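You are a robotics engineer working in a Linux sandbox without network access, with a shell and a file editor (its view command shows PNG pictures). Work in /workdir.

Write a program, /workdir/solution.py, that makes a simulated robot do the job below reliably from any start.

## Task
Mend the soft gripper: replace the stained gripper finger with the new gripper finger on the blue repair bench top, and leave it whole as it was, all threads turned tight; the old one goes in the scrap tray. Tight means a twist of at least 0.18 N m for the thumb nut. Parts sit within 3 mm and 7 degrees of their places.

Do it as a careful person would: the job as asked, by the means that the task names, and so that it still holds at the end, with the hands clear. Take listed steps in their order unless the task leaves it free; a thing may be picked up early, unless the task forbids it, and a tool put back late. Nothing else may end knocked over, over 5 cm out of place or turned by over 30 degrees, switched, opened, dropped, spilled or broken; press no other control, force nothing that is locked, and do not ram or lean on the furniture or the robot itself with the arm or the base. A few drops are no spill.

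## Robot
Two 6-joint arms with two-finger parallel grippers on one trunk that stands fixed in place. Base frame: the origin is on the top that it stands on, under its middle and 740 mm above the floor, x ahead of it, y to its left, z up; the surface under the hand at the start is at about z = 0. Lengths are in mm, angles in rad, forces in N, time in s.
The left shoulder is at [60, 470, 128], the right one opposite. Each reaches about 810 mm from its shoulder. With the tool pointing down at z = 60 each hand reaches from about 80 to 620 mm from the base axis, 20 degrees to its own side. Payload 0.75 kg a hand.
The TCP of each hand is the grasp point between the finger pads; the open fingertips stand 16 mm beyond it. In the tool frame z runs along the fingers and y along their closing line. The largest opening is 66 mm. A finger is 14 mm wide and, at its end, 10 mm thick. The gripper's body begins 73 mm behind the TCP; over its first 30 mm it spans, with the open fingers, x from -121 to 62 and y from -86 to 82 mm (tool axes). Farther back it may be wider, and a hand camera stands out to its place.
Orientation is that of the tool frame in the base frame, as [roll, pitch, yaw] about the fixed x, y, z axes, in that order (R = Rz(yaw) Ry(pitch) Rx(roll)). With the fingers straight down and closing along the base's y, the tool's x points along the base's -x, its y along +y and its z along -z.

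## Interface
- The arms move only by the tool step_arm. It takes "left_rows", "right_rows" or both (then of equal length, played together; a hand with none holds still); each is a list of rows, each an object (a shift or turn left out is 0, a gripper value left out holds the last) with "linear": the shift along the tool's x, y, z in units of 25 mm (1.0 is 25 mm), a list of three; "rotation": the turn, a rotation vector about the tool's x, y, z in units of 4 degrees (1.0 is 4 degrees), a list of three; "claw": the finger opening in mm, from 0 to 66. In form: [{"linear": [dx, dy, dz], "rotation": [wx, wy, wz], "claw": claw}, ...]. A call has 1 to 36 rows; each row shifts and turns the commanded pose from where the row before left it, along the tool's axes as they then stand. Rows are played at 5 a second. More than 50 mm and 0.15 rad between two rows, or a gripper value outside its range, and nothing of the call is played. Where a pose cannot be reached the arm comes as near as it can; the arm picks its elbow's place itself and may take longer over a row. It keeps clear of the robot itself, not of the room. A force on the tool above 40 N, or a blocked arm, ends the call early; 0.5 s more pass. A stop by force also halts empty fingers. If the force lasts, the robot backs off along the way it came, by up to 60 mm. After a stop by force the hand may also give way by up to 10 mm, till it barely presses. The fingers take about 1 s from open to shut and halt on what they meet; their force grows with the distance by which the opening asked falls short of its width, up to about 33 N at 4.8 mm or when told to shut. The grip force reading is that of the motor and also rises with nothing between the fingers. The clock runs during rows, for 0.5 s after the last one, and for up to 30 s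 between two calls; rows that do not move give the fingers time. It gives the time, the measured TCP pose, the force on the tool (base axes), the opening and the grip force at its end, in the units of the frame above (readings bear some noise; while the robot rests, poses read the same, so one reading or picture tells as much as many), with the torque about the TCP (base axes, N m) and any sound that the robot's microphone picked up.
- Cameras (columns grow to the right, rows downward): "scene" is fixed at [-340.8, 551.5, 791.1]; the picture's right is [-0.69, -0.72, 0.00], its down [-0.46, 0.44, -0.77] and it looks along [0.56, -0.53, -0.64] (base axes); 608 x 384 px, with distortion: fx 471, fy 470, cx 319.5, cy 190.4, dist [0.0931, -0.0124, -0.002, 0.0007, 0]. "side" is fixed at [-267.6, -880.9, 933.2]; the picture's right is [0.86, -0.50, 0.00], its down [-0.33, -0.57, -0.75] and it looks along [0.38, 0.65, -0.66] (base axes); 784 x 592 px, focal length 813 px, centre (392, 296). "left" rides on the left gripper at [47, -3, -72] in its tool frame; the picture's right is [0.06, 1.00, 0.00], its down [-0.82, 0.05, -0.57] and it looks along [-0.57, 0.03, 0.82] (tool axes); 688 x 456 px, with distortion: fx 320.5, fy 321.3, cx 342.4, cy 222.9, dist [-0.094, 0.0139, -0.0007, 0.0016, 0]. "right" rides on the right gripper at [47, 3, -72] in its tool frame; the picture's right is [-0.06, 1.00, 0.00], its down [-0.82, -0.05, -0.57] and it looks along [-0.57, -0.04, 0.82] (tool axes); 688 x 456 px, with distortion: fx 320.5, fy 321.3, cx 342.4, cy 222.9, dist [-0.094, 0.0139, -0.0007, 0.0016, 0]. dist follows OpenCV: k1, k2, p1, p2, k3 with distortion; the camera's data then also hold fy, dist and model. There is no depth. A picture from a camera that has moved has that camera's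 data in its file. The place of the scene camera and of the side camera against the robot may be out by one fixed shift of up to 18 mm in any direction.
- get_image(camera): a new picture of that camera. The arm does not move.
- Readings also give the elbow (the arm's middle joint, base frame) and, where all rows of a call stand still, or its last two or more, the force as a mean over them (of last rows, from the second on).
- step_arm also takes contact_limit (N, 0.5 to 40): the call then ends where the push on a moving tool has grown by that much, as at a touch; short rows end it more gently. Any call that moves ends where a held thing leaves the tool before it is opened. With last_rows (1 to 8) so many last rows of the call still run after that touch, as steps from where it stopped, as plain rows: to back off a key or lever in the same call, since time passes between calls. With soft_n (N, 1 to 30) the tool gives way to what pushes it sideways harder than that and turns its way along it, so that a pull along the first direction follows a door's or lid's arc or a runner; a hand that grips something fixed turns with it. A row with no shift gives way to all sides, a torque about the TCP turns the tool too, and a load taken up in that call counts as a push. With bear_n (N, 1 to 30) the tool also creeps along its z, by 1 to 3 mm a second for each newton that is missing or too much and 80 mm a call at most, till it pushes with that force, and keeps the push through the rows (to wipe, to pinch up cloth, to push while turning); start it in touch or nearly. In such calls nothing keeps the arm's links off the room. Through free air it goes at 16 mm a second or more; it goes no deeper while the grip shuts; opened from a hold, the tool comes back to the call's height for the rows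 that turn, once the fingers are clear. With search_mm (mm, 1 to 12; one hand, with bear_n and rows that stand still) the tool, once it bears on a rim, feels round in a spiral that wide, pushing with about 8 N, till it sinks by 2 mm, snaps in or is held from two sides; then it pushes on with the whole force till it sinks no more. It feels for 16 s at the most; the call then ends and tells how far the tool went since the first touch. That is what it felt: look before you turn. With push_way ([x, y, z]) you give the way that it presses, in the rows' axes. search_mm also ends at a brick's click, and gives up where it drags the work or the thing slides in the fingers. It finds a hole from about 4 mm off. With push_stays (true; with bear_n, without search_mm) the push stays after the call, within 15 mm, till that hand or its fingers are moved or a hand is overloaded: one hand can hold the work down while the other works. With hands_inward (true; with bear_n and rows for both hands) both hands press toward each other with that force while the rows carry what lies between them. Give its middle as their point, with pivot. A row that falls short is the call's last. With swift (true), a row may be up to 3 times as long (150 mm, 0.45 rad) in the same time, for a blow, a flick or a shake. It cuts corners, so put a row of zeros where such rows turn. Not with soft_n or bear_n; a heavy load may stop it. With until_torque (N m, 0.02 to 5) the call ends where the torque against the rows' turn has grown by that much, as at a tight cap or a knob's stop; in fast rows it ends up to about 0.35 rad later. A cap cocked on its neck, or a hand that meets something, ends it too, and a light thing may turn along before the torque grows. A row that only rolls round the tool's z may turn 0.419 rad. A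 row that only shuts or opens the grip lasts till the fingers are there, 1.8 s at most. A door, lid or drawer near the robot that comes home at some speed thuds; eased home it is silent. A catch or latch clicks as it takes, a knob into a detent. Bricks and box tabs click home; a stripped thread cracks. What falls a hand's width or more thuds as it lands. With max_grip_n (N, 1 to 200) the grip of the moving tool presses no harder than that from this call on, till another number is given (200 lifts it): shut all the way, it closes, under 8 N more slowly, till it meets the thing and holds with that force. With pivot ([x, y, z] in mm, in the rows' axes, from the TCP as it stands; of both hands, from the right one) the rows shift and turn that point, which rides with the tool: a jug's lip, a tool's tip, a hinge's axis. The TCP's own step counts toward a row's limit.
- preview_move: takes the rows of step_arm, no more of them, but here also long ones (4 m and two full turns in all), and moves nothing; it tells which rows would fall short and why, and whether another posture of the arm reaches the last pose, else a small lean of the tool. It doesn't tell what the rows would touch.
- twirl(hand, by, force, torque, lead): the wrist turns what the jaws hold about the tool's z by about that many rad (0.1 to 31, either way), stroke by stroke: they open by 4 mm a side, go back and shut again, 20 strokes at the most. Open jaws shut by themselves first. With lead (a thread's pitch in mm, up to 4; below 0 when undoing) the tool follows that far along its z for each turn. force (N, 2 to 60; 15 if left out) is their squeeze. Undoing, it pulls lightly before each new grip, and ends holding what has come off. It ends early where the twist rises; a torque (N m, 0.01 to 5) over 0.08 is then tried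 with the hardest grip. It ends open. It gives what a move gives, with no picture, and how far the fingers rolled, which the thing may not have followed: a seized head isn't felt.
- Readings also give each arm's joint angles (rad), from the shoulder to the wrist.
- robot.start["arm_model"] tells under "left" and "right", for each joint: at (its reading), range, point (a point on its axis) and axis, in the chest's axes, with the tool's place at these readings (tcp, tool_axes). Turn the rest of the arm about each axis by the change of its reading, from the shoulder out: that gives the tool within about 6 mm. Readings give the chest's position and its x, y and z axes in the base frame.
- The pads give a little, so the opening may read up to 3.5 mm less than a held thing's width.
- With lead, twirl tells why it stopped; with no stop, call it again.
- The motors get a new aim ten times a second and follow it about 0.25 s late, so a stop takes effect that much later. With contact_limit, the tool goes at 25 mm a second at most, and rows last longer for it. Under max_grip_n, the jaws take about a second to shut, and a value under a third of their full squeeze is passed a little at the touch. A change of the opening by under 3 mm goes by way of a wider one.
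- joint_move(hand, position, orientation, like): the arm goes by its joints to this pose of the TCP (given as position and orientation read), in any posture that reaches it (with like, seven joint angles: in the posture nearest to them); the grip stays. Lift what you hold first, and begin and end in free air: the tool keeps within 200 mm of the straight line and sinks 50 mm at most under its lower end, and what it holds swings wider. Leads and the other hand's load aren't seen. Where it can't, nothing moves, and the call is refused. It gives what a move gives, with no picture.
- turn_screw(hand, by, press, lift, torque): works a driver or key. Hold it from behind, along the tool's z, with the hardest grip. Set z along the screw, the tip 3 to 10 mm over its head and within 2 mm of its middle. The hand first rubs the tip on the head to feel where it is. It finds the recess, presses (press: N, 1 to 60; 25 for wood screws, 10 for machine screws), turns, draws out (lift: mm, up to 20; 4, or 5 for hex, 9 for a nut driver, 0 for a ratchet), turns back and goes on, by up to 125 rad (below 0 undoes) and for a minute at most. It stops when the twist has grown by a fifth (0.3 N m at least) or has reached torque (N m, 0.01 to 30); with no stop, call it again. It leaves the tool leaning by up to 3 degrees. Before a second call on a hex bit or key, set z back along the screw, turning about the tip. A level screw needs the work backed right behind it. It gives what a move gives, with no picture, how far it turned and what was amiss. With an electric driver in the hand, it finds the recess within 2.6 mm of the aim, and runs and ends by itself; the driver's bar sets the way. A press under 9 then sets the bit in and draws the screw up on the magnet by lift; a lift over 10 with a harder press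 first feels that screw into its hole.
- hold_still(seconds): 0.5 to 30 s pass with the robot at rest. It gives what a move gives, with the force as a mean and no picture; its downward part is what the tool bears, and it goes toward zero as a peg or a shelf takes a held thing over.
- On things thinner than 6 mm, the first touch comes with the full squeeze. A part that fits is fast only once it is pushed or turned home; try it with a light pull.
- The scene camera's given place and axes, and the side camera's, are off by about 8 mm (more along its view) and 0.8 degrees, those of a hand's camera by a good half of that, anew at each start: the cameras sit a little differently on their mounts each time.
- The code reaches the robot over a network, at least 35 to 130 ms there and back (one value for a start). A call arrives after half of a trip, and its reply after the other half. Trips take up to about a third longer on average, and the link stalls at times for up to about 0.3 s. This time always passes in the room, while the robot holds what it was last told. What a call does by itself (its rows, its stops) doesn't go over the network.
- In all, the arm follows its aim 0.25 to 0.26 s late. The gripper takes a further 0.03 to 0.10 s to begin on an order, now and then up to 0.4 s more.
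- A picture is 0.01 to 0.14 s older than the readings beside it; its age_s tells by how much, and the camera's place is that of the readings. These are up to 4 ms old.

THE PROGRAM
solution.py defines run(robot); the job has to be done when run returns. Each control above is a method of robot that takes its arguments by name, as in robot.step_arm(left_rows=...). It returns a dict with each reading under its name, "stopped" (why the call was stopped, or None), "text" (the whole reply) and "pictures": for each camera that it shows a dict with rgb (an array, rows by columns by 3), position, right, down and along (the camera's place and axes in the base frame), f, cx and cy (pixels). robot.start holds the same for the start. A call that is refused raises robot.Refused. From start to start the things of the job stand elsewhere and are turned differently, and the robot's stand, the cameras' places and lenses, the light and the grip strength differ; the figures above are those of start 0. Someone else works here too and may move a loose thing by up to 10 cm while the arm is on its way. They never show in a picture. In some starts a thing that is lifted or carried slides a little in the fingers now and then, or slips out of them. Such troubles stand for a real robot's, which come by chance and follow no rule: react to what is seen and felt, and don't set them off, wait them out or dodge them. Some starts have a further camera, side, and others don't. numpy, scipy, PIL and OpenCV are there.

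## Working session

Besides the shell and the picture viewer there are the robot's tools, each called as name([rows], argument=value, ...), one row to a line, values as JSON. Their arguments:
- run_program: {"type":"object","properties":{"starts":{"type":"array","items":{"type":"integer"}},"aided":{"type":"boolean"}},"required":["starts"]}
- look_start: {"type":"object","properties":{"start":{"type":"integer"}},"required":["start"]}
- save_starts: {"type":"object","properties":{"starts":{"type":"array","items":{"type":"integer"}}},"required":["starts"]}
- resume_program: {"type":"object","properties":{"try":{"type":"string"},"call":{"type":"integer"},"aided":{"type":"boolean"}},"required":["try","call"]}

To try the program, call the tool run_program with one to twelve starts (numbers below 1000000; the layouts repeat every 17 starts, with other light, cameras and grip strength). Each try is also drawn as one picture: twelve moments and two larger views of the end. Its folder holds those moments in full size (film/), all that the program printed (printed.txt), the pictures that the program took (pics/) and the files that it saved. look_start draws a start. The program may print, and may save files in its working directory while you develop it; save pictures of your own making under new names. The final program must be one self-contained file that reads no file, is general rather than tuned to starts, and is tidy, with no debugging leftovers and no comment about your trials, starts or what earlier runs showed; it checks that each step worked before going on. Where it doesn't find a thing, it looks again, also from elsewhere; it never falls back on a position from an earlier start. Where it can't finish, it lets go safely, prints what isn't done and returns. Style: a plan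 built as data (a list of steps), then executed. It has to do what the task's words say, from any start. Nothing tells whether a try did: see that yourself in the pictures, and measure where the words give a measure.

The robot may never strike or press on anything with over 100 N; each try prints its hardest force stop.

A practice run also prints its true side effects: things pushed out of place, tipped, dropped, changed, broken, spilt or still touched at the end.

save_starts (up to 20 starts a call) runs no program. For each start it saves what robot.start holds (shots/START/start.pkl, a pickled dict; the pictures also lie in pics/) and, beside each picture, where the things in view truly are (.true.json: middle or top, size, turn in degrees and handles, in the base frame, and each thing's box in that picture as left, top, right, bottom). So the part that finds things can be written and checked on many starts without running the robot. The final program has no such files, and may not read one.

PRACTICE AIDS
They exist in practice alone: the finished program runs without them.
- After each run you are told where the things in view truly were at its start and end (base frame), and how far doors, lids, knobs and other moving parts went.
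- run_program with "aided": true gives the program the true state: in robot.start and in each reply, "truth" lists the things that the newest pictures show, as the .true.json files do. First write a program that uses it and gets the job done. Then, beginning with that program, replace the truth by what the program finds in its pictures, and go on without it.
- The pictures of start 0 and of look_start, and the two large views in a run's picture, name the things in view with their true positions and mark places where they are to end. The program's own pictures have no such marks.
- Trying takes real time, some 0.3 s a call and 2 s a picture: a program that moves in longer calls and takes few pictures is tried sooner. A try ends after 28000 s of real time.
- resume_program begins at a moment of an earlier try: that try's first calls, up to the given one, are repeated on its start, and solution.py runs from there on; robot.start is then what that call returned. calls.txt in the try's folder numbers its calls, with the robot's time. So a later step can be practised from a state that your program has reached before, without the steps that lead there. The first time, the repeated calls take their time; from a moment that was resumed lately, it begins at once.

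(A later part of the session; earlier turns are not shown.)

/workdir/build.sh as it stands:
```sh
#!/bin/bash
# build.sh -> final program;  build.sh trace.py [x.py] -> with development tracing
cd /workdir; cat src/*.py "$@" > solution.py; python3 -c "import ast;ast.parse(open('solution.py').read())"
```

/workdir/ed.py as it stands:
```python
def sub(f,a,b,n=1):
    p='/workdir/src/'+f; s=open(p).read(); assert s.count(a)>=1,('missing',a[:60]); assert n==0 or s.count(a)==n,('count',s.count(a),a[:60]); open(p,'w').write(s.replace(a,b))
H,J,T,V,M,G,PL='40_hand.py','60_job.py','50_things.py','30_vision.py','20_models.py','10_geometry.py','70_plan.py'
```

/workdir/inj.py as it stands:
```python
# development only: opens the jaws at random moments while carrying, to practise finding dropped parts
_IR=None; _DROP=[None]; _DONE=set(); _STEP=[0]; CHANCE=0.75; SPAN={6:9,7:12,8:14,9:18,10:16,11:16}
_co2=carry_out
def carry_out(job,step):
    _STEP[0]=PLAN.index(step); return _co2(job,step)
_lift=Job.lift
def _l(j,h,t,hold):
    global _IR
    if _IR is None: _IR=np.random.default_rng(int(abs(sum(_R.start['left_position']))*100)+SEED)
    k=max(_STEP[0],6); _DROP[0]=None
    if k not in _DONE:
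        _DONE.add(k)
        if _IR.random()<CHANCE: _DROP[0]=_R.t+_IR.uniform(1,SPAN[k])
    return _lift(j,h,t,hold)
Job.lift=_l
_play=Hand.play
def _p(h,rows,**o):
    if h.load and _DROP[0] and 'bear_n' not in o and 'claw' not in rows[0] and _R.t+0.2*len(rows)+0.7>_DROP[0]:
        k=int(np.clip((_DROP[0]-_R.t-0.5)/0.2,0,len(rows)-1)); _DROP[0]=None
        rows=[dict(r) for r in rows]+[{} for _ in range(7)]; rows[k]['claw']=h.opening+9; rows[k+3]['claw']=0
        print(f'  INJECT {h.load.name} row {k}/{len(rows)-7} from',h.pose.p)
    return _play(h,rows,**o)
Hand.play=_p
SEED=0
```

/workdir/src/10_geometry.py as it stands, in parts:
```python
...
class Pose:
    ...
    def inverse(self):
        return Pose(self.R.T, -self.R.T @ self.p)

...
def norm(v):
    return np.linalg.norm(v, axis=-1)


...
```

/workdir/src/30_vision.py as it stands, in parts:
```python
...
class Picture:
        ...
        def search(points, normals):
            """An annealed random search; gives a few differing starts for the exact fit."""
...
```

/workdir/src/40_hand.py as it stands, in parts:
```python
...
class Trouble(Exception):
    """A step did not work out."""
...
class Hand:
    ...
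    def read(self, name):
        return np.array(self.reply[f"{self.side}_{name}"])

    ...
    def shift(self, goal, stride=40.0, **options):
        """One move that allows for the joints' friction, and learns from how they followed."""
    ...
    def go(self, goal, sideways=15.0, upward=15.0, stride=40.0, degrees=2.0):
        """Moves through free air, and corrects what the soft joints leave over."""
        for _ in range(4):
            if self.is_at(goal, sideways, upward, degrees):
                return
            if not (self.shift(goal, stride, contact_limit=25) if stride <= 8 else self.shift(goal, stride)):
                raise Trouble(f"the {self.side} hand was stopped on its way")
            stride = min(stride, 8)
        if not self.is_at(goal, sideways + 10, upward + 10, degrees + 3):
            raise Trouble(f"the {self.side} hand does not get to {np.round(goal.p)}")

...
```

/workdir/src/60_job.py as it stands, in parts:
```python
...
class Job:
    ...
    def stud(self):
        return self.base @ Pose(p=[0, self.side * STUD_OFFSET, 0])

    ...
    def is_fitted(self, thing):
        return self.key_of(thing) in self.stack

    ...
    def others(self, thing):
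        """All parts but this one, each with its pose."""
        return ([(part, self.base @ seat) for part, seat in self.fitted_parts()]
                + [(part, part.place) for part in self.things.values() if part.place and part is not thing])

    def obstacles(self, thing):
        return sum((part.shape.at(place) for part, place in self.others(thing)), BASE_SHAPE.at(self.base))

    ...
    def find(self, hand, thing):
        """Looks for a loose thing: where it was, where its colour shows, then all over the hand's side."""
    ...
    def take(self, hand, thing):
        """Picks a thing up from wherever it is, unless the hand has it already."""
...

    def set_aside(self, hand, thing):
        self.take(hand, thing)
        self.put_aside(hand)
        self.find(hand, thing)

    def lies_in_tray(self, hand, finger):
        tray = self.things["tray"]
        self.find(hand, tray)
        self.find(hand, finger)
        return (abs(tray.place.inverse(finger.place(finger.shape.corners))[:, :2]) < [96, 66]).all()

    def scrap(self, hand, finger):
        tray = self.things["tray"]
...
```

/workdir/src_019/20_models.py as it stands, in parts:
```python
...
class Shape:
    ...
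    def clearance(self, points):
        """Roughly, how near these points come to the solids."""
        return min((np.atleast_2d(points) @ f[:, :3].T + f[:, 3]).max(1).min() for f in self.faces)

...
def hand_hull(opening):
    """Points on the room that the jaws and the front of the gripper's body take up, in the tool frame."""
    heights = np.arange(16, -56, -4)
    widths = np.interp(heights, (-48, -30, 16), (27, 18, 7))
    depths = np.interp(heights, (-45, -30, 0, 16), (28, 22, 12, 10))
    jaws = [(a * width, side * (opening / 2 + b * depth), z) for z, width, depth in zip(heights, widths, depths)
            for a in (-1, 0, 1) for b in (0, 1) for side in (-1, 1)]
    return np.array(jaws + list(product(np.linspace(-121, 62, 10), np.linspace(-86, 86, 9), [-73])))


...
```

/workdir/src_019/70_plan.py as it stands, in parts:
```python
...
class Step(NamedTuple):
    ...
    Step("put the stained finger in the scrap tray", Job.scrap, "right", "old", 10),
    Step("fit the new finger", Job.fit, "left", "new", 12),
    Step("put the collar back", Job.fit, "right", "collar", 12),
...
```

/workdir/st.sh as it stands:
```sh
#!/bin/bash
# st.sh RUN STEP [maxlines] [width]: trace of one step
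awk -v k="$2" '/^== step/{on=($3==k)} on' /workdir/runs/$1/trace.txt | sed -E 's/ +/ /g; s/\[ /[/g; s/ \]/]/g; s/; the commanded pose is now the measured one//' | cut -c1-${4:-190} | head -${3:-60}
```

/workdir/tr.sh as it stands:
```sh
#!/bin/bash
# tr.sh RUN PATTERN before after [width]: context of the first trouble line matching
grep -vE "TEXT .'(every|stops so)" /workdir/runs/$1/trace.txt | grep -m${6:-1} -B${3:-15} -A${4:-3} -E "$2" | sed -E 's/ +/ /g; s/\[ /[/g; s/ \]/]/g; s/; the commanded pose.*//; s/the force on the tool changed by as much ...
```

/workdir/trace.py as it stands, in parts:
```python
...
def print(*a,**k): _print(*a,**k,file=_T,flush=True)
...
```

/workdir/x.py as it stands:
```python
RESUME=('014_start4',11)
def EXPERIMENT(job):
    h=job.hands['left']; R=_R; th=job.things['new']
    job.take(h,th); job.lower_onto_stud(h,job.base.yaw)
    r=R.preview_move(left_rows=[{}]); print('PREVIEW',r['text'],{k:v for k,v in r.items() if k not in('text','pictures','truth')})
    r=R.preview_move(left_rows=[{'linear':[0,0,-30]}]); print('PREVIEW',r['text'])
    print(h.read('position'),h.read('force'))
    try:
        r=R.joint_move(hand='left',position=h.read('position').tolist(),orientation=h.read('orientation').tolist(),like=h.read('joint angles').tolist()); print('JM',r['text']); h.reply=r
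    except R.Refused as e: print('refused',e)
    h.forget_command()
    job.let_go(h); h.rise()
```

```bash
cd /workdir && ./st.sh 021_start12 7 900 170 | grep -vE "settle|TEXT|unreachable" | sed -n '16,70p'; echo; ./st.sh 021_start16 6 900 200 | grep -vE "settle|shift" | sed -n '1,24p'; grep -h "TEXT" runs/021_start16/trace.txt | sed -E 's/[0-9]+/N/g' | cut -c1-330 | sort | uniq -c | sort -rn | head -4
```

```text
 104 211s jaws 12.0 [320.3 -219.9 118.3] F[2.5 1.8 -0.2] Tz0.01 w12.0/0
 105 212s jaws 66.0 [320.4 -220.2 118.7] F[1.4 1.4 -1.1] Tz-0.03 w65.3/0
 106 215s shift r [184.2 -126.1 220.] gap [0. 1.2 -5.4] [-0.1 0.8 0.1] F[-1.4 -2.8 -1.6] Tz-0.02 w65.3/0
 107 215s locate collar NONE 0 true [([99.0, -38.0, 14.0], -36.0, 90)]
 108 218s shift r [215.8 -179. 220.] gap [-1.2 -1.9 -0.7] [-0.4 0.1 0.3] F[0.9 3.8 1.3] Tz-0.01 w65.3/0
 109 218s sight True 0.79/326 [-2.3 -2.2 -1.] [-19.4 9.4 -1.8]
 109 218s locate collar 0.47/79 0.62/83 0.63/83 0.48/79 0.48/79 0.55/72 0.56/73 0.54/83 0.00/0 [79.9 -26.6 5.1] 128.6 tilt 36.9 true [([99.0, -38.0, 14.0], -36.0, 90)]
 110 223s shift r [77.2 -86.5 220.] gap [-1.7 1.2 2.3] [0.5 0.3 0.1] F[0.2 -3.4 -1.5] Tz0.01 w65.3/0
 111 223s sight True 0.78/601 [-1. -2.9 -1.1] [-20.7 9.3 -1.6]
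 111 223s locate collar 0.51/81 0.50/72 0.55/83 0.51/83 0.57/76 0.57/76 0.53/76 0.54/76 0.44/72 0.45/77 NONE 10 true [([99.0, -38.0, 14.0], -36.0, 90)]
 the right arm does not reach there
 152 231s jaws 66.0 [79.5 -82.5 218.2] F[-0.3 -1.5 -0.3] Tz0.00 w65.3/0
 153 236s shift r [250. -290. 220.] gap [-0.5 -2.3 -5.] [-1.2 -0.6 -0.3] F[1.1 1.6 0.5] Tz-0.03 w65.3/0
 154 239s shift l [70. -26.6 220.] gap [-3.2 2.2 -1.6] [-0.5 0. -0.4] F[0.2 6.3 -3.4] Tz-0.02 w66.1/0
 155 239s sight True 0.81/597 [0.2 -3.4 -0.6] [-25.6 2.2 -2.9]
 155 239s locate collar 0.49/81 0.52/69 0.54/74 0.56/74 0.50/77 0.48/77 0.52/69 0.54/82 0.54/82 0.37/77 NONE 10 true [([99.0, -38.0, 14.0], -36.0, 90)]
 156 239s sight True 0.81/597 [0.1 -3.5 -0.6] [-25.9 2.3 -2.9]
 156 239s locate collar 0.56/81 0.50/69 0.53/74 0.53/74 0.55/74 0.56/74 0.50/69 0.49/83 0.48/82 0.36/77 NONE 10 true [([99.0, -38.0, 14.0], -36.0, 90)]
 157 251s shift l [80.2 23. 220.] gap [0.7 2. 3.5] [-0.3 -0. 0.1] F[0. -5.9 1.] Tz0.02 w66.1/0
 158 251s locate collar 0.55/76 NONE 1 true [([99.0, -38.0, 14.0], -36.0, 90)]
 159 251s locate collar 0.45/76 NONE 1 true [([99.0, -38.0, 14.0], -36.0, 90)]
 160 257s shift l [50. 230. 220.] gap [0.6 -1.5 -6.] [1.2 0.1 0.5] F[0.8 -2. 0.7] Tz-0.03 w66.1/0
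 161 257s sight True 0.69/328 [0.3 -4.1 -0.6] [-23.4 -0.5 -3.7]
 161 257s locate collar 0.45/79 0.63/79 0.45/85 0.45/85 0.62/108 0.62/108 0.51/85 0.50/85 0.54/82 0.58/11 [86.1 -35.2 -2.3] -130.0 tilt 1.0 true [([99.0, -38.0, 14.0], -3
 162 263s shift l [70. -35.2 220.] gap [0.5 4.1 -1.1] [-0. -0.2 -0.1] F[-0.3 7.1 -1.7] Tz0.02 w66.1/0
 163 263s sight True 0.82/608 [0.1 -3.3 -0.3] [-25.7 2.6 -2.9]
 163 263s locate collar 0.47/70 0.60/69 0.56/74 0.56/74 0.49/70 0.53/76 0.53/76 0.54/82 0.54/82 0.41/76 NONE 10 true [([99.0, -38.0, 14.0], -36.0, 90)]
 164 263s grasp [86.1 -35.2 10.7] yaw -1 lean 0 open 47 room 3.7
 165 270s jaws 47.39605433188806 [63.9 -37.2 221.8] F[-1.3 6. -3.9] Tz0.03 w47.2/0
 166 272s shift l [86.1 -35.2 130.] gap [-0.1 0.4 6.7] [-0.8 -0.5 -0.6] F[0. -6.4 0.9] Tz0.02 w47.2/0
 167 273s shift l [86.1 -35.2 65.7] gap [-2.8 0.6 -11.3] [1.1 0.4 0.2] F[0.3 -3.1 1.2] Tz0.02 w47.2/0
 168 273s sight True 0.79/292 [0.1 -2.9 -2.4] [-23.9 3.5 -2.4]
 168 273s locate collar 0.40/71 0.42/71 0.41/70 0.46/71 0.50/82 0.50/82 0.44/76 0.45/76 0.42/71 0.34/80 [84.2 -36.4 6.7] 168.5 tilt 53.9 true [([99.0, -38.0, 14.0], -36.0
 187 273s grasp [85.3 -31.5 11.5] yaw -102 lean 0 open 34 room -5.2
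 189 283s jaws 0 [88.8 -34.4 76.3] F[0.4 0.8 -1.4] Tz-0.03 w0.1/19
 190 285s shift l [84.2 -36.4 47.9] gap [-2.7 -0.8 -15.] [1.4 0. -0.] F[-0.6 5.4 12.6] Tz-0.01 w0.1/19
 191 286s shift l [84.2 -36.4 47.9] gap [-2.9 4.6 -14.6] [1.6 0.2 -0.9] F[1. 11. 22.2] Tz0.11 w0.1/19
 STOP 192 stopped in row 5 (left hand): the force on the tool passed its limit at 43 N (the readings are from after the stop)
 193 289s shift l [84.2 -36.4 47.9] gap [-3. 5.8 -14.7] [2.2 0.2 -0.8] F[0.4 4.7 26.] Tz0.10 w0.8/2
 the left hand was stopped on its way
 194 291s shift l [87.2 -42.2 130.] gap [6.4 -5.9 41.1] [-4.1 -0.7 0.9] F[0.4 -1.1 -1.9] Tz0.03 w0.0/0
 195 294s shift l [87.2 -42.2 130.] gap [-1.6 2.8 -10.2] [0.8 -0. 0.1] F[0. -1.1 -1.9] Tz-0.02 w0.0/0
 196 296s jaws 66.0 [89.2 -45.8 142.3] F[1. -5.1 0.1] Tz0.05 w66.0/0
 197 297s shift l [70. -36.4 220.] gap [-0.4 1.8 -16.2] [2.1 0.4 -0.2] F[0.1 6.7 -2.5] Tz0.04 w66.0/0
 198 299s shift l [70. -36.4 220.] gap [0.9 -0.4 -0.4] [-0. -0.1 0.2] F[-0.5 2.5 -0.6] Tz-0.01 w66.0/0
 199 299s sight True 0.76/609 [0.2 -3.4 -0.3] [-25.9 2.3 -2.7]
 199 299s locate collar 0.60/83 0.52/70 0.54/74 0.49/74 0.52/74 0.48/74 0.52/70 0.56/83 0.56/83 0.37/76 NONE 10 true [([99.0, -40.0, 14.0], -35.0, 90)]
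 200 299s sight True 0.76/609 [0.2 -3.4 -0.2] [-26.2 2. -2.5]
 200 299s locate collar 0.51/82 0.55/69 0.53/74 0.52/74 0.54/74 0.55/74 0.54/70 0.47/83 0.44/83 0.37/76 NONE 10 true [([99.0, -40.0, 14.0], -35.0, 90)]
 201 311s shift l [80.4 21.9 220.] gap [-0.1 -0.7 -3.] [0.1 0.1 -0.2] F[0.3 -6.2 2.1] Tz0.00 w66.0/0
 202 311s locate collar 0.53/77 NONE 1 true [([99.0, -40.0, 14.0], -35.0, 90)]
 203 311s locate collar 0.55/77 NONE 1 true [([99.0, -40.0, 14.0], -35.0, 90)]
 204 317s shift l [50. 230. 220.] gap [-2. 0.1 -10.8] [1.1 0.4 0.5] F[0.9 -3.2 1.] Tz0.01 w66.0/0
 205 317s sight True 0.72/343 [0.5 -3.7 -0.1] [-23.7 0.8 0.5]
 205 317s locate collar 0.52/74 0.46/79 0.52/85 0.52/85 0.73/107 0.72/106 0.53/85 0.53/85 0.56/82 0.51/26 [85.7 -26.6 7.9] -6.9 tilt 50.9 true [([99.0, -40.0, 14.0], -35.

== step 6 call 61 t=127 set the thumb nut aside
 INJECT thumb nut row 4/27 from [167.7 -25.1 111.3]
 the thumb nut has slipped out
 the thumb nut is no longer in the jaws
 64 137s jaws 12.0 [257.5 -146.8 116.9] F[2.7 4. -0.9] Tz-0.05 w11.8/0
 65 139s jaws 66.0 [257.7 -147.2 117.] F[2.9 2.6 -1.] Tz-0.01 w65.8/0
 67 145s locate thumb nut NONE 0 true [([42.0, 37.0, 13.0], 228.0, 90)]
 69 149s locate thumb nut NONE 0 true [([42.0, 37.0, 13.0], 228.0, 90)]
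 71 153s locate thumb nut NONE 0 true [([42.0, 37.0, 13.0], 228.0, 90)]
 73 156s locate thumb nut NONE 0 true [([42.0, 37.0, 13.0], 228.0, 90)]
 75 158s locate thumb nut NONE 0 true [([42.0, 37.0, 13.0], 228.0, 90)]
 77 161s locate thumb nut NONE 0 true [([42.0, 37.0, 13.0], 228.0, 90)]
 79 164s sight True 0.84/470 [-2.3 -1.3 -2.6] [-8.4 17.1 -1.7]
 79 164s locate thumb nut 0.41/50 0.43/98 0.40/95 0.41/84 0.47/83 0.49/103 0.49/104 0.61/63 0.79/75 NONE 9 true [([42.0, 37.0, 13.0], 228.0, 90)]
 81 168s sight True 0.79/605 [-2.4 -1.3 -3.1] [-9.7 18.4 -1.5]
 81 168s locate thumb nut 0.56/76 0.69/115 0.69/115 0.53/85 0.53/85 0.57/97 0.57/97 0.60/79 0.76/58 [30.6 53.1 4.5] 137.9 tilt 88.7 true [([42.0, 37.0, 13.0], 228.0, 90)]
 TEXT ["right hand would fall short: row 2, 3, 4, 5, 6, 7, 8 (row 2: the arm would meet the robot's body; short by 18.0 mm and 0.175 rad; no clear posture reaches the last pose from here)"]
 82 168s unreachable [28.6 50.9 14.2] 48 52
 TEXT ["right hand would fall short: row 2, 3, 4, 5, 6, 7 (row 2: the arm would meet the robot's body; short by 26.0 mm and 0.244 rad; no clear posture reaches the last pose from here; it does with th
 83 168s unreachable [30.7 53.3 14.4] 48 30
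 TEXT ["right hand would fall short: row 2, 3, 4, 5, 6, 7 (row 2: the arm would meet the robot's body; short by 29.0 mm and 0.262 rad; no clear posture reaches the last pose from here; it does with th
 84 168s unreachable [27.8 50.1 11.9] 48 30
 TEXT ["right hand would fall short: row 3, 4, 5 (row 3: the arm would meet the robot's body; short by 28.0 mm and 0.0 rad; another posture of the arm reaches the last pose)"]
 85 168s unreachable [29.2 51.6 11.8] 48 0
     42       TEXT ["left hand would fall short: row N (row N: the arm would meet the robot's body; short by N.N mm and N.N rad; another posture of the arm reaches the last pose)"]
     36       TEXT ["right hand would fall short: row N, N, N, N, N, N, N (row N: the arm would meet the robot's body; short by N.N mm and N.N rad; no clear posture reaches the last pose from here; it does with the tool turned by [-N.N, N.N, N.N] rad about the base axes)"]
     36       TEXT ["left hand would fall short: row N, N, N, N, N, N, N, N, N (row N: the arm would meet the robot's body; short by N.N mm and N.N rad; no clear posture reaches the last pose from here; it does with the tool turned by [-N.N, -N.N, N.N] rad about the base axes)"]
     28       TEXT ["right hand would fall short: row N (row N: the arm would meet the robot's body; short by N.N mm and N.N rad; another posture of the arm reaches the last pose)"]
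```

```bash
cd /workdir && cat runs/019_*/trace.txt runs/021_*/trace.txt | grep -E "^ +[0-9]+ [0-9]+s shift" | python3 -c "
import sys,re,numpy as np
F=[]
for l in sys.stdin:
    m=re.search(r'F\[([^\]]*)\]',l); F.append([float(x) for x in m.group(1).split()])
F=np.array(F); n=np.linalg.norm(F,axis=1); print(len(F),np.percentile(n,[50,90,99,99.5,99.9]),np.sort(n)[-25:].round(),np.sort(F[:,2])[-25:].round())"
```

```text
3301 [ 2.68514432  4.94469413  7.70064932  8.26740155 27.91217292] [ 8.  8.  8.  8.  8.  8.  8.  8.  8.  8.  9.  9.  9.  9. 10. 14. 16. 19.
 20. 25. 26. 29. 29. 33. 34.] [ 3.  3.  3.  3.  3.  3.  3.  3.  3.  3.  3.  3.  3.  3.  3.  4.  7. 13.
 19. 22. 26. 28. 29. 30. 33.]
```

```bash
cd /workdir && for d in runs/01[6-9]_* runs/02[01]_*; do awk -v d=${d##*/} '/^== step/{k=$3; inj=0} /INJECT/{inj=1} / jaws 0 /{t0=$2+0; inj=0} /STOP.*(leaves|left|slip|held)/{ if(!inj) {s=$0; pend=1} } /^ +[0-9]+ [0-9]+s /{ if(pend){ print d,"step",k,"after",($2+0)-t0,"s:",substr($0,1,70); pend=0} }' $d/trace.txt 2>/dev/null | sed -E 's/ +/ /g'; done; grep -h STOP runs/019_*/trace.txt | sed -E 's/[0-9]+/N/g' | cut -c1-170| sort | uniq -c
```

```text
016_start15 step 11 after 21 s: 133 259s settle [101.1 248.7 26.8] F[ 2.4 -3.4 8.7] Tz-0.02 w24.
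016_start17 step 11 after 30 s: 141 277s settle [199.3 -48.6 92.2] F[ 0. -1.4 1.4] Tz0.00 w31.2
016_start17 step 11 after 33 s: 143 280s settle [199.5 -47. 81.1] F[-1. 2. -1.3] Tz0.00 w31.2
016_start17 step 13 after 55 s: 174 368s settle [184.3 -32.1 137.6] F[-0.9 -4. -1.2] Tz0.02 w0.0/
016_start18 step 13 after 151 s: 191 467s settle [171.3 -25.8 141.7] F[-1. -4.3 -1.1] Tz0.00 w0.0/
016_start20 step 11 after 3 s: 132 244s settle [ 8.8 272.2 103.7] F[-0.1 -1.5 1.1] Tz-0.03 w0.0
016_start20 step 11 after 22 s: 157 295s settle [187.8 -52.7 81. ] F[-0.5 2.2 -0.9] Tz0.01 w31.0
016_start20 step 11 after 26 s: 159 299s settle [187.9 -52.8 49.8] F[ 1. -1.8 -0.1] Tz-0.02 w31.
016_start20 step 13 after 307 s: 242 633s settle [203.5 -0.9 68.2] F[ 1.9 10.6 5.2] Tz-0.12 w0.0
016_start21 step 11 after 27 s: 150 272s settle [182.1 -48.2 92.1] F[ 0.2 -1.2 0.5] Tz-0.02 w31.
016_start23 step 11 after 30 s: 163 302s settle [179.4 -33.2 48.5] F[-0.8 3. -1.5] Tz-0.01 w31.
016_start23 step 11 after 48 s: 176 320s settle [179.4 -33.5 48.4] F[-0.1 3.7 -1.5] Tz-0.04 w31.
016_start25 step 8 after 8 s: 93 185s settle [ 20.6 -280.7 234.1] F[0.7 1.7 2.3] Tz0.01 w0.0/2
016_start25 step 8 after 4 s: 110 209s settle [ 54.4 -96.1 110.6] F[ 0.3 -0.4 0. ] Tz-0.03 w0.0
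018_start17 step 8 after 3 s: 134 248s settle [ 184.2 -293.1 63.1] F[-1.5 -1.8 0.9] Tz0.05 w0
018_start17 step 9 after 8 s: 351 561s settle [197.9 211.3 37.2] F[-0.3 0.8 1.4] Tz0.00 w0.0/
018_start28 step 8 after 5 s: 136 246s settle [ 148.9 -288.2 117.8] F[-0.7 -2.1 -1.2] Tz0.01 w0
019_start18 step 9 after 25 s: 139 269s settle [199.4 -43.3 91.8] F[-0.5 1.5 0.6] Tz-0.02 w31.
019_start20 step 9 after 24 s: 142 259s settle [190. -52.1 80. ] F[ 1.3 -2.3 1.5] Tz-0.02 w30.
019_start20 step 11 after 3 s: 203 350s settle [ 272.3 -180.8 39. ] F[-1.5 -1.2 -1.2] Tz-0.04 w
019_start21 step 9 after 23 s: 146 263s settle [179.6 -51. 89.8] F[-0.5 1.6 4.9] Tz-0.03 w30.
019_start21 step 9 after 26 s: 148 266s settle [179.4 -52.5 89.7] F[-1.3 6.1 3.9] Tz-0.02 w30.
019_start21 step 9 after 45 s: 150 285s settle [182.4 -49. 48.2] F[-0.2 5.7 4.7] Tz0.01 w30.7
019_start21 step 9 after 48 s: 152 288s settle [181.3 -49.3 47.9] F[-0.3 1.4 4. ] Tz-0.02 w30.
019_start21 step 10 after 36 s: 183 350s settle [177.7 -48.5 81.1] F[ 0.9 -1. 2.8] Tz-0.01 w26.
019_start21 step 10 after 48 s: 187 362s settle [177.2 -49. 71.3] F[0.2 0.8 0.6] Tz0.05 w26.4/33
019_start22 step 9 after 16 s: 136 240s settle [162.4 -30.1 100.8] F[-0.6 1.7 -0.8] Tz0.03 w31.0
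019_start22 step 9 after 18 s: 138 242s settle [161.6 -31.4 102.5] F[-0.7 4.3 -1.4] Tz0.00 w31.0
019_start22 step 9 after 30 s: 140 254s settle [162. -28.8 58.8] F[-1.4 3.3 -2. ] Tz0.01 w31.0
019_start22 step 10 after 27 s: 188 356s settle [158.1 -29.5 74.3] F[-0.4 -2.3 -0.9] Tz-0.04 w26.
019_start23 step 9 after 22 s: 260 323s settle [182.8 -33.1 76.8] F[ 0.5 -1.3 -1.5] Tz-0.02 w30.
019_start23 step 9 after 25 s: 262 326s settle [182.8 -33.2 76.7] F[ 1.9 -3.3 -0.9] Tz0.01 w30.8
019_start23 step 9 after 34 s: 264 335s settle [182.5 -33.2 47.9] F[ 1.2 -3.7 -1. ] Tz-0.03 w30.
019_start24 step 10 after 28 s: 176 318s settle [187.1 -7.5 71.5] F[-0.3 -2.3 0.5] Tz-0.02 w26.
019_start25 step 11 after 56 s: 210 394s settle [153.7 -37. 86.2] F[-1.3 -0.4 -0.6] Tz-0.02 w25.
019_start26 step 10 after 24 s: 178 328s settle [189.2 19.4 71.8] F[-1.1 -2.6 0.4] Tz0.02 w26.7
019_start27 step 9 after 43 s: 131 236s settle [130.5 158.3 19.4] F[ 0.8 1.3 11.3] Tz-0.01 w51.
019_start27 step 9 after 45 s: 133 238s settle [128.6 162.1 18.7] F[ 0.7 1.9 11.5] Tz-0.02 w37.
019_start27 step 10 after 78 s: 219 387s settle [170.2 -58.3 70.2] F[0.5 0.2 0. ] Tz0.00 w26.2/33
019_start27 step 11 after 5 s: 241 422s settle [ 253.9 -192.2 111.6] F[ 1.1 1.8 -0.8] Tz0.00 w0
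019_start28 step 9 after 21 s: 140 263s settle [180.4 -44. 76.9] F[ 0.9 -2.3 0.3] Tz0.02 w30.8
019_start30 step 9 after 24 s: 141 264s settle [177. -24.8 89.1] F[-0.9 2.6 -0.7] Tz-0.01 w31.
019_start30 step 9 after 28 s: 143 268s settle [176.9 -24. 49.3] F[-0.7 2. 2.3] Tz0.01 w31.2
020_start0 step 9 after 20 s: 161 309s settle [196.5 -46.6 78.7] F[-0.5 1.5 0.4] Tz0.02 w30.8
020_start0 step 9 after 23 s: 163 312s settle [196.6 -45.8 77.9] F[-1. 2.1 1.1] Tz0.02 w30.8
020_start0 step 11 after 5 s: 231 438s settle [ 349.6 -171.3 112.9] F[ 1.7 0.9 -0.6] Tz0.00 w0
020_start10 step 9 after 18 s: 249 434s settle [172.3 -58.4 94.5] F[-0.7 7. 3.8] Tz0.01 w31.4
020_start10 step 9 after 20 s: 251 436s settle [171.8 -57.9 94.6] F[-1.9 5.6 3.9] Tz-0.01 w31.
020_start10 step 9 after 40 s: 255 456s settle [171.5 -59.5 94.5] F[-1. 0.3 3.2] Tz0.01 w31.3
020_start10 step 9 after 61 s: 259 477s settle [170.2 -58.9 94.9] F[0.4 1.1 3.6] Tz-0.01 w31.3/3
020_start10 step 9 after 89 s: 270 505s settle [173.6 -58.4 96.4] F[-0.4 4.7 -1.4] Tz0.02 w31.1
020_start10 step 9 after 91 s: 272 507s settle [173.3 -58.3 95.3] F[ 0. 2.2 -0.6] Tz-0.01 w31.
020_start10 step 9 after 99 s: 274 515s settle [175.6 -58.8 82.5] F[-0.3 4.7 -1.9] Tz0.01 w31.1
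020_start10 step 9 after 101 s: 276 517s settle [175.3 -57.8 82.6] F[ 0.5 0.5 -0.6] Tz-0.01 w31.
020_start10 step 9 after 111 s: 278 527s settle [176.1 -58.7 52.4] F[-0.8 3.1 2.1] Tz0.05 w31.1
020_start13 step 9 after 22 s: 192 348s settle [178.4 -23.5 78.1] F[ 1.1 -2.8 0.1] Tz0.01 w31.1
020_start13 step 9 after 25 s: 194 351s settle [179.1 -23.8 50.2] F[ 0. -1.3 7.2] Tz-0.07 w31.
020_start13 step 11 after 7 s: 299 532s settle [177.2 -20.4 114.7] F[0.2 1.8 0.5] Tz0.00 w0.2/26
020_start16 step 5 after 10 s: 58 122s settle [170.4 -21.2 115.7] F[ 0.9 -0.1 -0.8] Tz-0.05 w0.0/
020_start2 step 9 after 20 s: 251 464s settle [164.8 -38.1 87.8] F[-0.3 -1.6 1.3] Tz0.01 w30.8
020_start2 step 9 after 22 s: 253 466s settle [164.6 -38.1 76.4] F[ 0.8 -3.6 1.4] Tz0.00 w30.8
020_start2 step 9 after 26 s: 255 470s settle [164.8 -38.6 49.8] F[ 0.7 -1.2 8.3] Tz-0.02 w30.
020_start4 step 9 after 20 s: 345 610s settle [169.8 -13.6 95.6] F[-0.2 0.2 0.3] Tz0.00 w43.0
020_start4 step 9 after 21 s: 391 679s settle [149.3 -18.1 65.4] F[ 0.7 -1.1 6.3] Tz-0.02 w43.
020_start4 step 9 after 51 s: 407 709s settle [150.5 -16.4 63.9] F[ 0.1 1.7 -0.8] Tz0.01 w43.1
020_start7 step 5 after 10 s: 58 120s settle [190.1 -5. 122.6] F[ 0.2 -0.9 -1.6] Tz-0.02 w0.1/
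021_start0 step 9 after 19 s: 158 330s settle [196.3 -45.6 77.7] F[ 0.5 -0.1 6. ] Tz0.04 w31.1
021_start0 step 9 after 22 s: 160 333s settle [195.8 -45.9 48.4] F[ 0.5 -1.5 5.4] Tz-0.04 w31.
021_start1 step 9 after 17 s: 385 733s settle [200.7 -41.6 87.9] F[-1.4 3.7 -0.8] Tz-0.01 w31.
021_start10 step 9 after 60 s: 194 386s settle [128.8 157.6 16.2] F[-0.2 0.1 7.4] Tz-0.01 w51.
021_start12 step 7 after 6 s: 193 289s settle [ 87.2 -42.2 62.6] F[ 0.4 4.7 26. ] Tz0.10 w0.8/
021_start13 step 9 after 21 s: 219 436s settle [178.3 -23.3 77.9] F[ 1.2 -0.3 0.9] Tz0.01 w30.8
021_start2 step 10 after 31 s: 301 581s settle [161.3 -40.1 70.1] F[0. 2.1 0.3] Tz0.01 w26.8/33
021_start3 step 9 after 25 s: 183 351s settle [187.5 -53.3 88.1] F[1.3 2.2 0.3] Tz-0.03 w30.8/3
021_start3 step 9 after 28 s: 185 354s settle [187.6 -52.5 48.3] F[ 0.3 -1.7 4.5] Tz-0.03 w30.
021_start4 step 9 after 71 s: 353 656s settle [ 91.1 216.2 15.4] F[-0.6 -1.1 -1.7] Tz-0.04 w43.
021_start4 step 9 after 100 s: 368 685s settle [ 91.4 232.8 15.4] F[1.4 0.1 3.6] Tz-0.06 w44.6/0
021_start4 step 10 after 25 s: 503 926s settle [178.6 -48.9 80.8] F[ 0.1 -1.3 -0.5] Tz-0.02 w26.
021_start5 step 9 after 10 s: 219 411s settle [157.8 -31. 89. ] F[-0.9 2.9 -1.2] Tz0.03 w31.2
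021_start5 step 9 after 13 s: 221 414s settle [157.7 -30.7 88.4] F[-1.2 4.7 -1.5] Tz0.01 w31.2
021_start5 step 9 after 21 s: 223 422s settle [159.5 -30.5 76.1] F[-0.7 4.7 -1.5] Tz0.00 w31.2
021_start5 step 9 after 23 s: 225 424s settle [159.4 -29.3 76.6] F[-1.4 3.1 -1.4] Tz0.00 w31.2
021_start5 step 9 after 33 s: 227 434s settle [158.9 -29.7 46.6] F[ 0.6 -1. 1. ] Tz0.02 w30.8
021_start7 step 9 after 23 s: 257 494s settle [192.8 -7. 79.6] F[-0.3 1.6 -0.5] Tz-0.01 w31.
021_start7 step 9 after 26 s: 259 497s settle [192.8 -7.2 79.2] F[ 0.7 0.4 -1.1] Tz0.00 w31.4
021_start7 step 9 after 35 s: 261 506s settle [193.7 -7.2 49.1] F[ 0.4 1.9 -0.8] Tz0.00 w31.3
      3       STOP N stopped in row N (left hand): it sank and bears again, or is held from two sides; the commanded pose is now the measured one
     13       STOP N stopped in row N (left hand): the force on the tool changed by as much as was asked; the commanded pose now lies on the row's line, as far along as the tool 
      1       STOP N stopped in row N (left hand): the force on the tool passed its limit at N N (the readings are from after the stop); the commanded pose is now the measured on
      7       STOP N stopped in row N (right hand): it sank and bears again, or is held from two sides; the commanded pose is now the measured one
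     26       STOP N stopped in row N (right hand): the force on the tool changed by as much as was asked; the commanded pose now lies on the row's line, as far along as the tool
      2       STOP N stopped in row N (right hand): the held thing left the tool; the commanded pose is now the measured one
     13       STOP N stopped in row N (right hand): the torque grew by the amount asked; the commanded pose is now the measured one
```

```bash
cd /workdir && ./tr.sh 021_start7 "something is in the way" 9 8 200 | grep -v settle; echo; ./st.sh 021_start4 9 300 200 | grep -vE "settle|TEXT" | sed -n '18,92p' | cut -c1-175 | grep -vE "shift l .* (130|220)\.\]"
```

```text
 125 258s shift r [168.1 -248.3 110.] gap [-0. -1.5 -1.7] [-0. 0.1 -0.2] F[1.5 2.9 -0.8] Tz-0.04 w30.9/32
 126 258s locate scrap tray 0.99/37 0.03/32 0.00/34 [138.2 -248.7 17.3] -179.9 tilt 0.5 true [([120.0, -230.0, 15.0], 0.0, 0)]
 128 260s shift r [186. -249.6 70.4] gap [0.8 0.5 0.2] [0. 0.4 -0.1] F[-0.6 0.2 1.4] Tz0.02 w30.9/33
 129 262s shift r [186. -249.6 44.] gap [-0.9 -0.1 0.1] [0.1 -0.1 0.3] F[0.6 0.4 1.4] Tz0.05 w30.9/33
 130 262s locate stained finger 0.75/81 [139.6 -248.1 34.2] -0.4 tilt 1.0 hold [0.1 -0. -1.1] [2.8 -0.1] true [([133.0, -229.0, 33.0], -1.0, 3)]
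 INJECT stained finger row 0/7 from [186.9 -249.4 43.9]
 STOP 131 stopped in row 5 (right hand): contact
 132 265s lower r [185.5 -249.9 20.9] gap [-1.4 -0.9 -14.6] [-0.4 0.4 -0.] F[-0.4 1.2 0.8] Tz-0.01 w30.9/33
 something is in the way of the stained finger
 133 266s shift r [187. -248.9 43.7] gap [0.2 -0.1 -0.] [-0.1 -0.3 -0.1] F[-0.2 0.5 -3.3] Tz0.03 w30.9/33
 134 266s locate stained finger 0.74/84 [139.2 -247.5 24.6] -0.3 tilt 2.9 hold [-0.9 -0.1 11.5] [-0.2 0.4] true [([133.0, -229.0, 23.0], -1.0, 0)]
 135 268s shift r [186.8 -248.8 80.2] gap [-1. -0.2 0.5] [-0. -0.1 -0.] F[0.2 0.7 -2.7] Tz0.00 w30.9/33
 136 269s shift r [168. -248.7 110.] gap [-0.9 -0.5 -1.2] [-0.3 0.3 0.] F[1.3 0.6 -3.] Tz-0.02 w30.9/33
 137 269s locate scrap tray 1.00/36 0.03/38 0.00/36 [138. -248.9 17.4] -179.9 tilt 0.5 true [([120.0, -230.0, 15.0], 0.0, 0)]
 139 272s shift r [184.5 -249.6 80.7] gap [-0.1 -1. 0.5] [0.3 0.2 0.3] F[-0.4 0.6 0.8] Tz0.01 w30.9/33
 140 273s shift r [184.5 -249.6 57.6] gap [-0.1 0.7 -0.4] [0.1 -0.1 -0.4] F[0.2 0.5 1.5] Tz0.04 w30.9/33
 141 273s locate stained finger 0.82/84 [137.6 -249.8 35.2] 0.4 tilt 1.4 hold [-0.3 -0.1 11.8] [1.1 0.4] true [([131.0, -231.0, 35.0], 0.0, 2)]

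 199 390s shift l [183.4 208.9 39.8] gap [-0.6 1.3 0.2] [0.2 0.3 0.1] F[-0.5 1.4 -0.6] Tz-0.03 w30.9/31
 200 392s shift l [183.9 207.5 118.8] gap [-0.8 0.3 -0.4] [0.3 0.1 -0.1] F[0.8 -1.5 -1.7] Tz-0.02 w30.9/31
 INJECT new finger row 6/11 from [184.7 207.2 119.1]
 201 396s shift l [183.5 -49.2 118.8] gap [-2.4 0.5 -0.1] [-0.4 0.2 0.1] F[-1.2 5.5 -1.1] Tz-0.04 w0.0/24 load@stud[2.5 -0.3 100.1]
 the new finger has slipped out
 the new finger is no longer in the jaws
 202 398s jaws 12.0 [185.4 -50. 118.7] F[-1.2 5.9 -0.8] Tz-0.02 w12.0/0
 203 399s jaws 66.0 [185.4 -50.1 118.7] F[0.4 3.6 -0.9] Tz0.00 w65.3/0
 205 402s locate new finger 0.62/174 0.58/176 0.82/170 0.61/160 0.49/167 0.79/172 0.45/189 0.49/161 [137.9 187.5 15.5] -9.0 tilt 169.2 true [([140.0, 202.0, 10.0], 167.0, 180)
 207 407s locate new finger 0.92/238 0.66/238 0.93/238 0.49/201 0.62/238 0.91/238 0.62/203 0.62/203 0.41/203 [135.4 190.3 8.9] -13.3 tilt 177.7 true [([140.0, 202.0, 10.0], 16
 208 407s grasp [181.8 180.4 17.7] yaw -13 lean 0 open 53 room 28.7
 209 413s jaws 52.744270128421334 [76.2 187.8 222.2] F[0.9 -2.4 0.6] Tz0.03 w52.6/0
 211 416s shift l [181.8 180.4 72.7] gap [-1.9 1.4 -0.5] [-0.3 -0. 0.5] F[-0.3 -1. 1.5] Tz0.02 w52.6/0
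 212 416s locate new finger 0.85/96 0.36/119 0.23/162 0.21/169 0.19/116 0.37/115 0.37/116 0.23/134 0.28/160 [139. 191. 8.7] -13.1 tilt 179.5 true [([140.0, 202.0, 10.0], 167.0
 213 416s grasp [185.5 181.3 18.4] yaw -13 lean 0 open 52 room 29.4
 214 422s shift l [185.5 181.3 50.4] gap [0.1 1. 0.5] [0.2 0. -0.] F[0.4 -0.6 2.2] Tz0.02 w52.6/0
 215 423s shift l [185.5 181.3 35.4] gap [0.2 0.5 -0.2] [0.2 0. -0.1] F[0.1 -0.3 1.3] Tz-0.01 w52.6/0
 216 425s lower l [185.5 181.3 18.4] gap [-0.7 0.3 0.2] [-0.1 -0.1 -0.] F[0.2 0. 1.6] Tz-0.04 w52.6/0
 217 427s jaws 0 [186. 181.1 17.6] F[0.9 -0.9 8.6] Tz-0.06 w30.7/31
 218 428s shift l [186. 181.1 39.4] gap [0.4 -1.6 1.2] [-0.3 -0.2 -0.3] F[0.4 -0.7 -2.5] Tz0.04 w30.7/31
 219 428s locate new finger 0.75/80 [138.6 192.5 30.5] -12.8 tilt 178.7 hold [0.6 0.1 18.6] [0.7 0.1] true [([140.0, 203.0, 31.0], 168.0, 180)]
 220 428s unreachable [124.5 109.4 64.2] -103 75
 222 431s shift l [183.4 208.9 39.2] gap [-0.1 1.4 -0.4] [0.3 0. 0.1] F[1.5 -2.8 -1.8] Tz0.01 w30.7/31
 223 432s shift l [183.4 207.4 88.1] gap [-0.2 -1.4 1.3] [-0. -0.2 0.2] F[0.3 0. -2.7] Tz0.03 w30.7/31
 224 440s shift l [183.4 208.9 88.1] gap [0.7 5.6 -3.4] [0.7 0.9 0.7] F[-1.3 0.2 0.6] Tz0.00 w30.7/31
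 225 441s shift l [160.6 199.5 86.2] gap [-3. -2.4 2.6] [-0.3 -0.3 -0.7] F[3.7 -3.3 -2.3] Tz-0.10 w30.7/32
 226 441s locate new finger 0.75/81 [145.4 157.2 80.] 77.9 tilt 104.9 hold [0.1 -0. 19.] [0. -0.2] true [([148.0, 170.0, 86.0], 257.0, 103)]
 227 446s shift l [183.4 208.9 84.9] gap [0.5 -0.3 -3.] [0.3 0.5 -0.3] F[1.9 -3.5 -0.1] Tz0.02 w30.7/31
 229 449s shift l [183.4 208.9 84.2] gap [-1.4 -3.4 -1.9] [-10.7 -51.2 -4.] F[0. 1.4 -0.8] Tz-0.04 w30.7/31
 the left hand was stopped on its way
 230 449s locate new finger 0.79/80 [181.6 164.1 77.8] 81.2 tilt 157.2 hold [0.7 -0. 18.6] [-0.1 -0.1] true [([188.0, 175.0, 78.0], 262.0, 157)]
 231 449s unreachable [141.6 203.4 64.2] 81 75
 232 449s unreachable [166.2 197.3 64.2] 51 75
 233 449s unreachable [191.6 202.7 64.2] 81 75
 234 449s unreachable [184.5 179.8 64.2] 21 75
 235 449s unreachable [216.2 196.6 64.2] 51 75
 236 449s unreachable [116.2 198.1 64.2] 51 75
 237 449s unreachable [191.5 155.4 64.2] -9 75
 238 449s unreachable [142.4 258.4 64.2] 81 75
 239 449s unreachable [234.5 179. 64.2] 21 75
 240 449s unreachable [134.5 180.5 64.2] 21 75
 242 453s shift l [183.4 208.9 48.5] gap [1.5 -2. 4.5] [-1.4 -0.5 -0.] F[-2. 2.8 -1.1] Tz-0.03 w30.7/32
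 243 455s shift l [181.9 210.8 84.2] gap [-0.5 0.7 -0.1] [-0.1 0.1 0.2] F[0.1 -0.4 -3.7] Tz0.03 w30.7/31
 245 464s shift l [183.4 208.9 84.2] gap [1.9 0.6 -3.7] [0.7 0.1 -0.7] F[-2.7 1. 1.3] Tz0.11 w30.7/31
 246 466s shift l [185.4 130.8 86.2] gap [0.1 -0.2 1.2] [-0.1 0.1 0.3] F[-0.9 1.2 0.7] Tz-0.11 w30.7/31
 247 466s locate new finger 0.79/80 [142.7 154.3 83.4] -39.5 tilt 105.3 hold [0.3 0.1 19.2] [0.2 0.1] true [([143.0, 167.0, 94.0], 142.0, 103)]
 248 470s shift l [183.4 208.9 84.] gap [-0.6 -4.4 -0.5] [-0.2 0.1 -0.2] F[0. 0.9 -1.7] Tz0.00 w30.7/31
 249 472s shift l [183.9 213.2 146.2] gap [-0.4 2.4 -0.8] [0.2 0.3 -0.] F[-0.6 -0.5 -3.5] Tz-0.03 w30.7/31
 250 477s shift l [183.4 208.9 146.2] gap [-0.6 0.6 -1.7] [0.2 -0. -0.1] F[-0.5 3.1 0.4] Tz0.01 w30.7/31
 251 478s shift l [184. 208.3 164.2] gap [0. 0.4 1.6] [-0.3 -0.3 -0.] F[0.4 0.3 -2.3] Tz0.01 w30.7/31
 252 480s shift l [174.3 117.7 164.2] gap [-0.5 0.4 0.2] [-0.1 0. 0.2] F[0.2 4.1 0.1] Tz-0.04 w30.7/31
 253 481s shift l [174.3 117.7 136.2] gap [-0.5 1.2 -2.] [-0.1 0. 0.2] F[-0.2 -0.6 1.5] Tz0.03 w30.7/31
 254 483s lower l [174.3 117.7 112.2] gap [0.4 -1. 1.8] [-0.3 0.2 -0.2] F[0.7 0.6 0.8] Tz0.03 w30.7/31
 256 486s jaws 50.7 [173.9 118.9 109.8] F[-0.4 0.7 0.] Tz-0.05 w50.8/0
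 258 489s shift l [146.6 85. 121.3] gap [-7.5 -11. 4.9] [0.3 0.2 -0.4] F[0. 3.4 0.6] Tz-0.06 w50.8/0
 the left hand was stopped on its way
 259 493s shift l [154.2 96. 116.4] gap [-0.5 -1.2 1.8] [-0.2 0.1 -0.2] F[0.2 -4.8 0.3] Tz-0.04 w50.9/0
 261 495s jaws 66.0 [154.4 97.2 128.4] F[1. -0.4 -3.] Tz0.04 w66.1/0
 263 498s locate new finger 0.40/202 0.60/203 0.87/201 0.87/201 0.56/238 0.60/203 0.56/200 0.43/202 0.52/204 [157.6 140. 16.7] -46.0 tilt 175.6 true [([164.0, 152.0, 14.0], 13
 264 498s grasp [191.3 106.5 30.6] yaw -46 lean 0 open 53 room 6.9
 265 501s jaws 53.42861601203484 [82.8 154.6 222.5] F[0.2 -0.3 -2.3] Tz-0.01 w54.1/0
 267 506s shift l [191.3 106.5 85.6] gap [0.3 1.1 -0.6] [0.7 0.1 0.] F[-0.7 -1.4 0.9] Tz0.03 w54.1/0
 268 506s sight True 0.77/179 [1.7 -0.3 -0.9] [3. -12.7 -1.3]
 268 506s locate new finger 0.87/123 0.35/121 0.39/157 0.39/157 0.28/189 0.30/186 0.36/188 0.37/186 0.37/191 0.00/0 [164.4 141.3 13.8] -47.2 tilt 174.6 true [([164.0, 152.0, 1
 269 506s grasp [172.3 132.9 21.1] yaw -47 lean 0 open 52 room 9.0
 270 510s jaws 51.64171701240443 [193.9 105.5 85.2] F[-1. 1.6 0.1] Tz-0.01 w51.7/0
 273 514s shift l [172.3 132.9 76.1] gap [-0.8 0.4 -1.] [0.3 0.1 0.3] F[0.3 -2.1 2.6] Tz-0.03 w51.7/0
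```

```bash
cd /workdir && cat > e.py <<'EOF'
exec(open('ed.py').read())
sub(M,"for a in (-1, 0, 1) for b in (0, 1) for side in (-1, 1)]","for a in (-1, 0, 1) for b in (0, 0.3, 0.65, 1) for side in (-1, 1)]")
sub(H,'''            if not (self.shift(goal, stride, contact_limit=25) if stride <= 8 else self.shift(goal, stride)):
                raise Trouble(f"the {self.side} hand was stopped on its way")
''','''            arrived = self.shift(goal, stride, contact_limit=22) if stride <= 8 else self.shift(goal, stride)
            if not arrived or self.read("force")[2] > 12:
                raise Trouble(f"the {self.side} hand was stopped on its way")
''')
sub(J,'''    def set_aside(self, hand, thing):
        self.take(hand, thing)
''','''    def set_aside(self, hand, thing):
        """Sees that a part lies clear of the others. If it has rolled under the stained finger, it has to wait."""
        if not hand.load and not self.is_fitted(thing):
            if not thing.place:
                self.find(hand, thing)
            middle = thing.place(thing.middle)
            x, y, z = self.stud.inverse(middle)
            is_covered = "old" in self.stack and -130 < x < -20 and abs(y) < 32 and z < 24
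            if is_covered or (z < 24 and self.obstacles(thing).clearance(middle) > 30):
                return
        self.take(hand, thing)
''')
sub(PL,'''    Step("fit the new finger"''','''    Step("see that the thumb nut is out of the way", Job.set_aside, "right", "nut", 8),
    Step("see that the collar is out of the way", Job.set_aside, "right", "collar", 8),
    Step("fit the new finger"''')
EOF
python3 e.py; sed -i 's/SPAN={6:9,7:12,8:14,9:18,10:16,11:16}/SPAN={6:9,7:12,8:14,9:12,10:12,11:18,12:16,13:16}/' inj.py; grep -n "def set_aside" -A16 src/60_job.py
```

```text
529:    def set_aside(self, hand, thing):
530-        """Sees that a part lies clear of the others. If it has rolled under the stained finger, it has to wait."""
531-        if not hand.load and not self.is_fitted(thing):
532-            if not thing.place:
533-                self.find(hand, thing)
534-            middle = thing.place(thing.middle)
535-            x, y, z = self.stud.inverse(middle)
536-            is_covered = "old" in self.stack and -130 < x < -20 and abs(y) < 32 and z < 24
537-            if is_covered or (z < 24 and self.obstacles(thing).clearance(middle) > 30):
538-                return
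539-        self.take(hand, thing)
540-        self.put_aside(hand)
541-        self.find(hand, thing)
542-
543-    def lies_in_tray(self, hand, finger):
544-        tray = self.things["tray"]
545-        self.find(hand, tray)
```

```bash
cd /workdir && ./build.sh trace.py && rm -rf src_022 && cp -r src src_022
```

```text
(no output)
```

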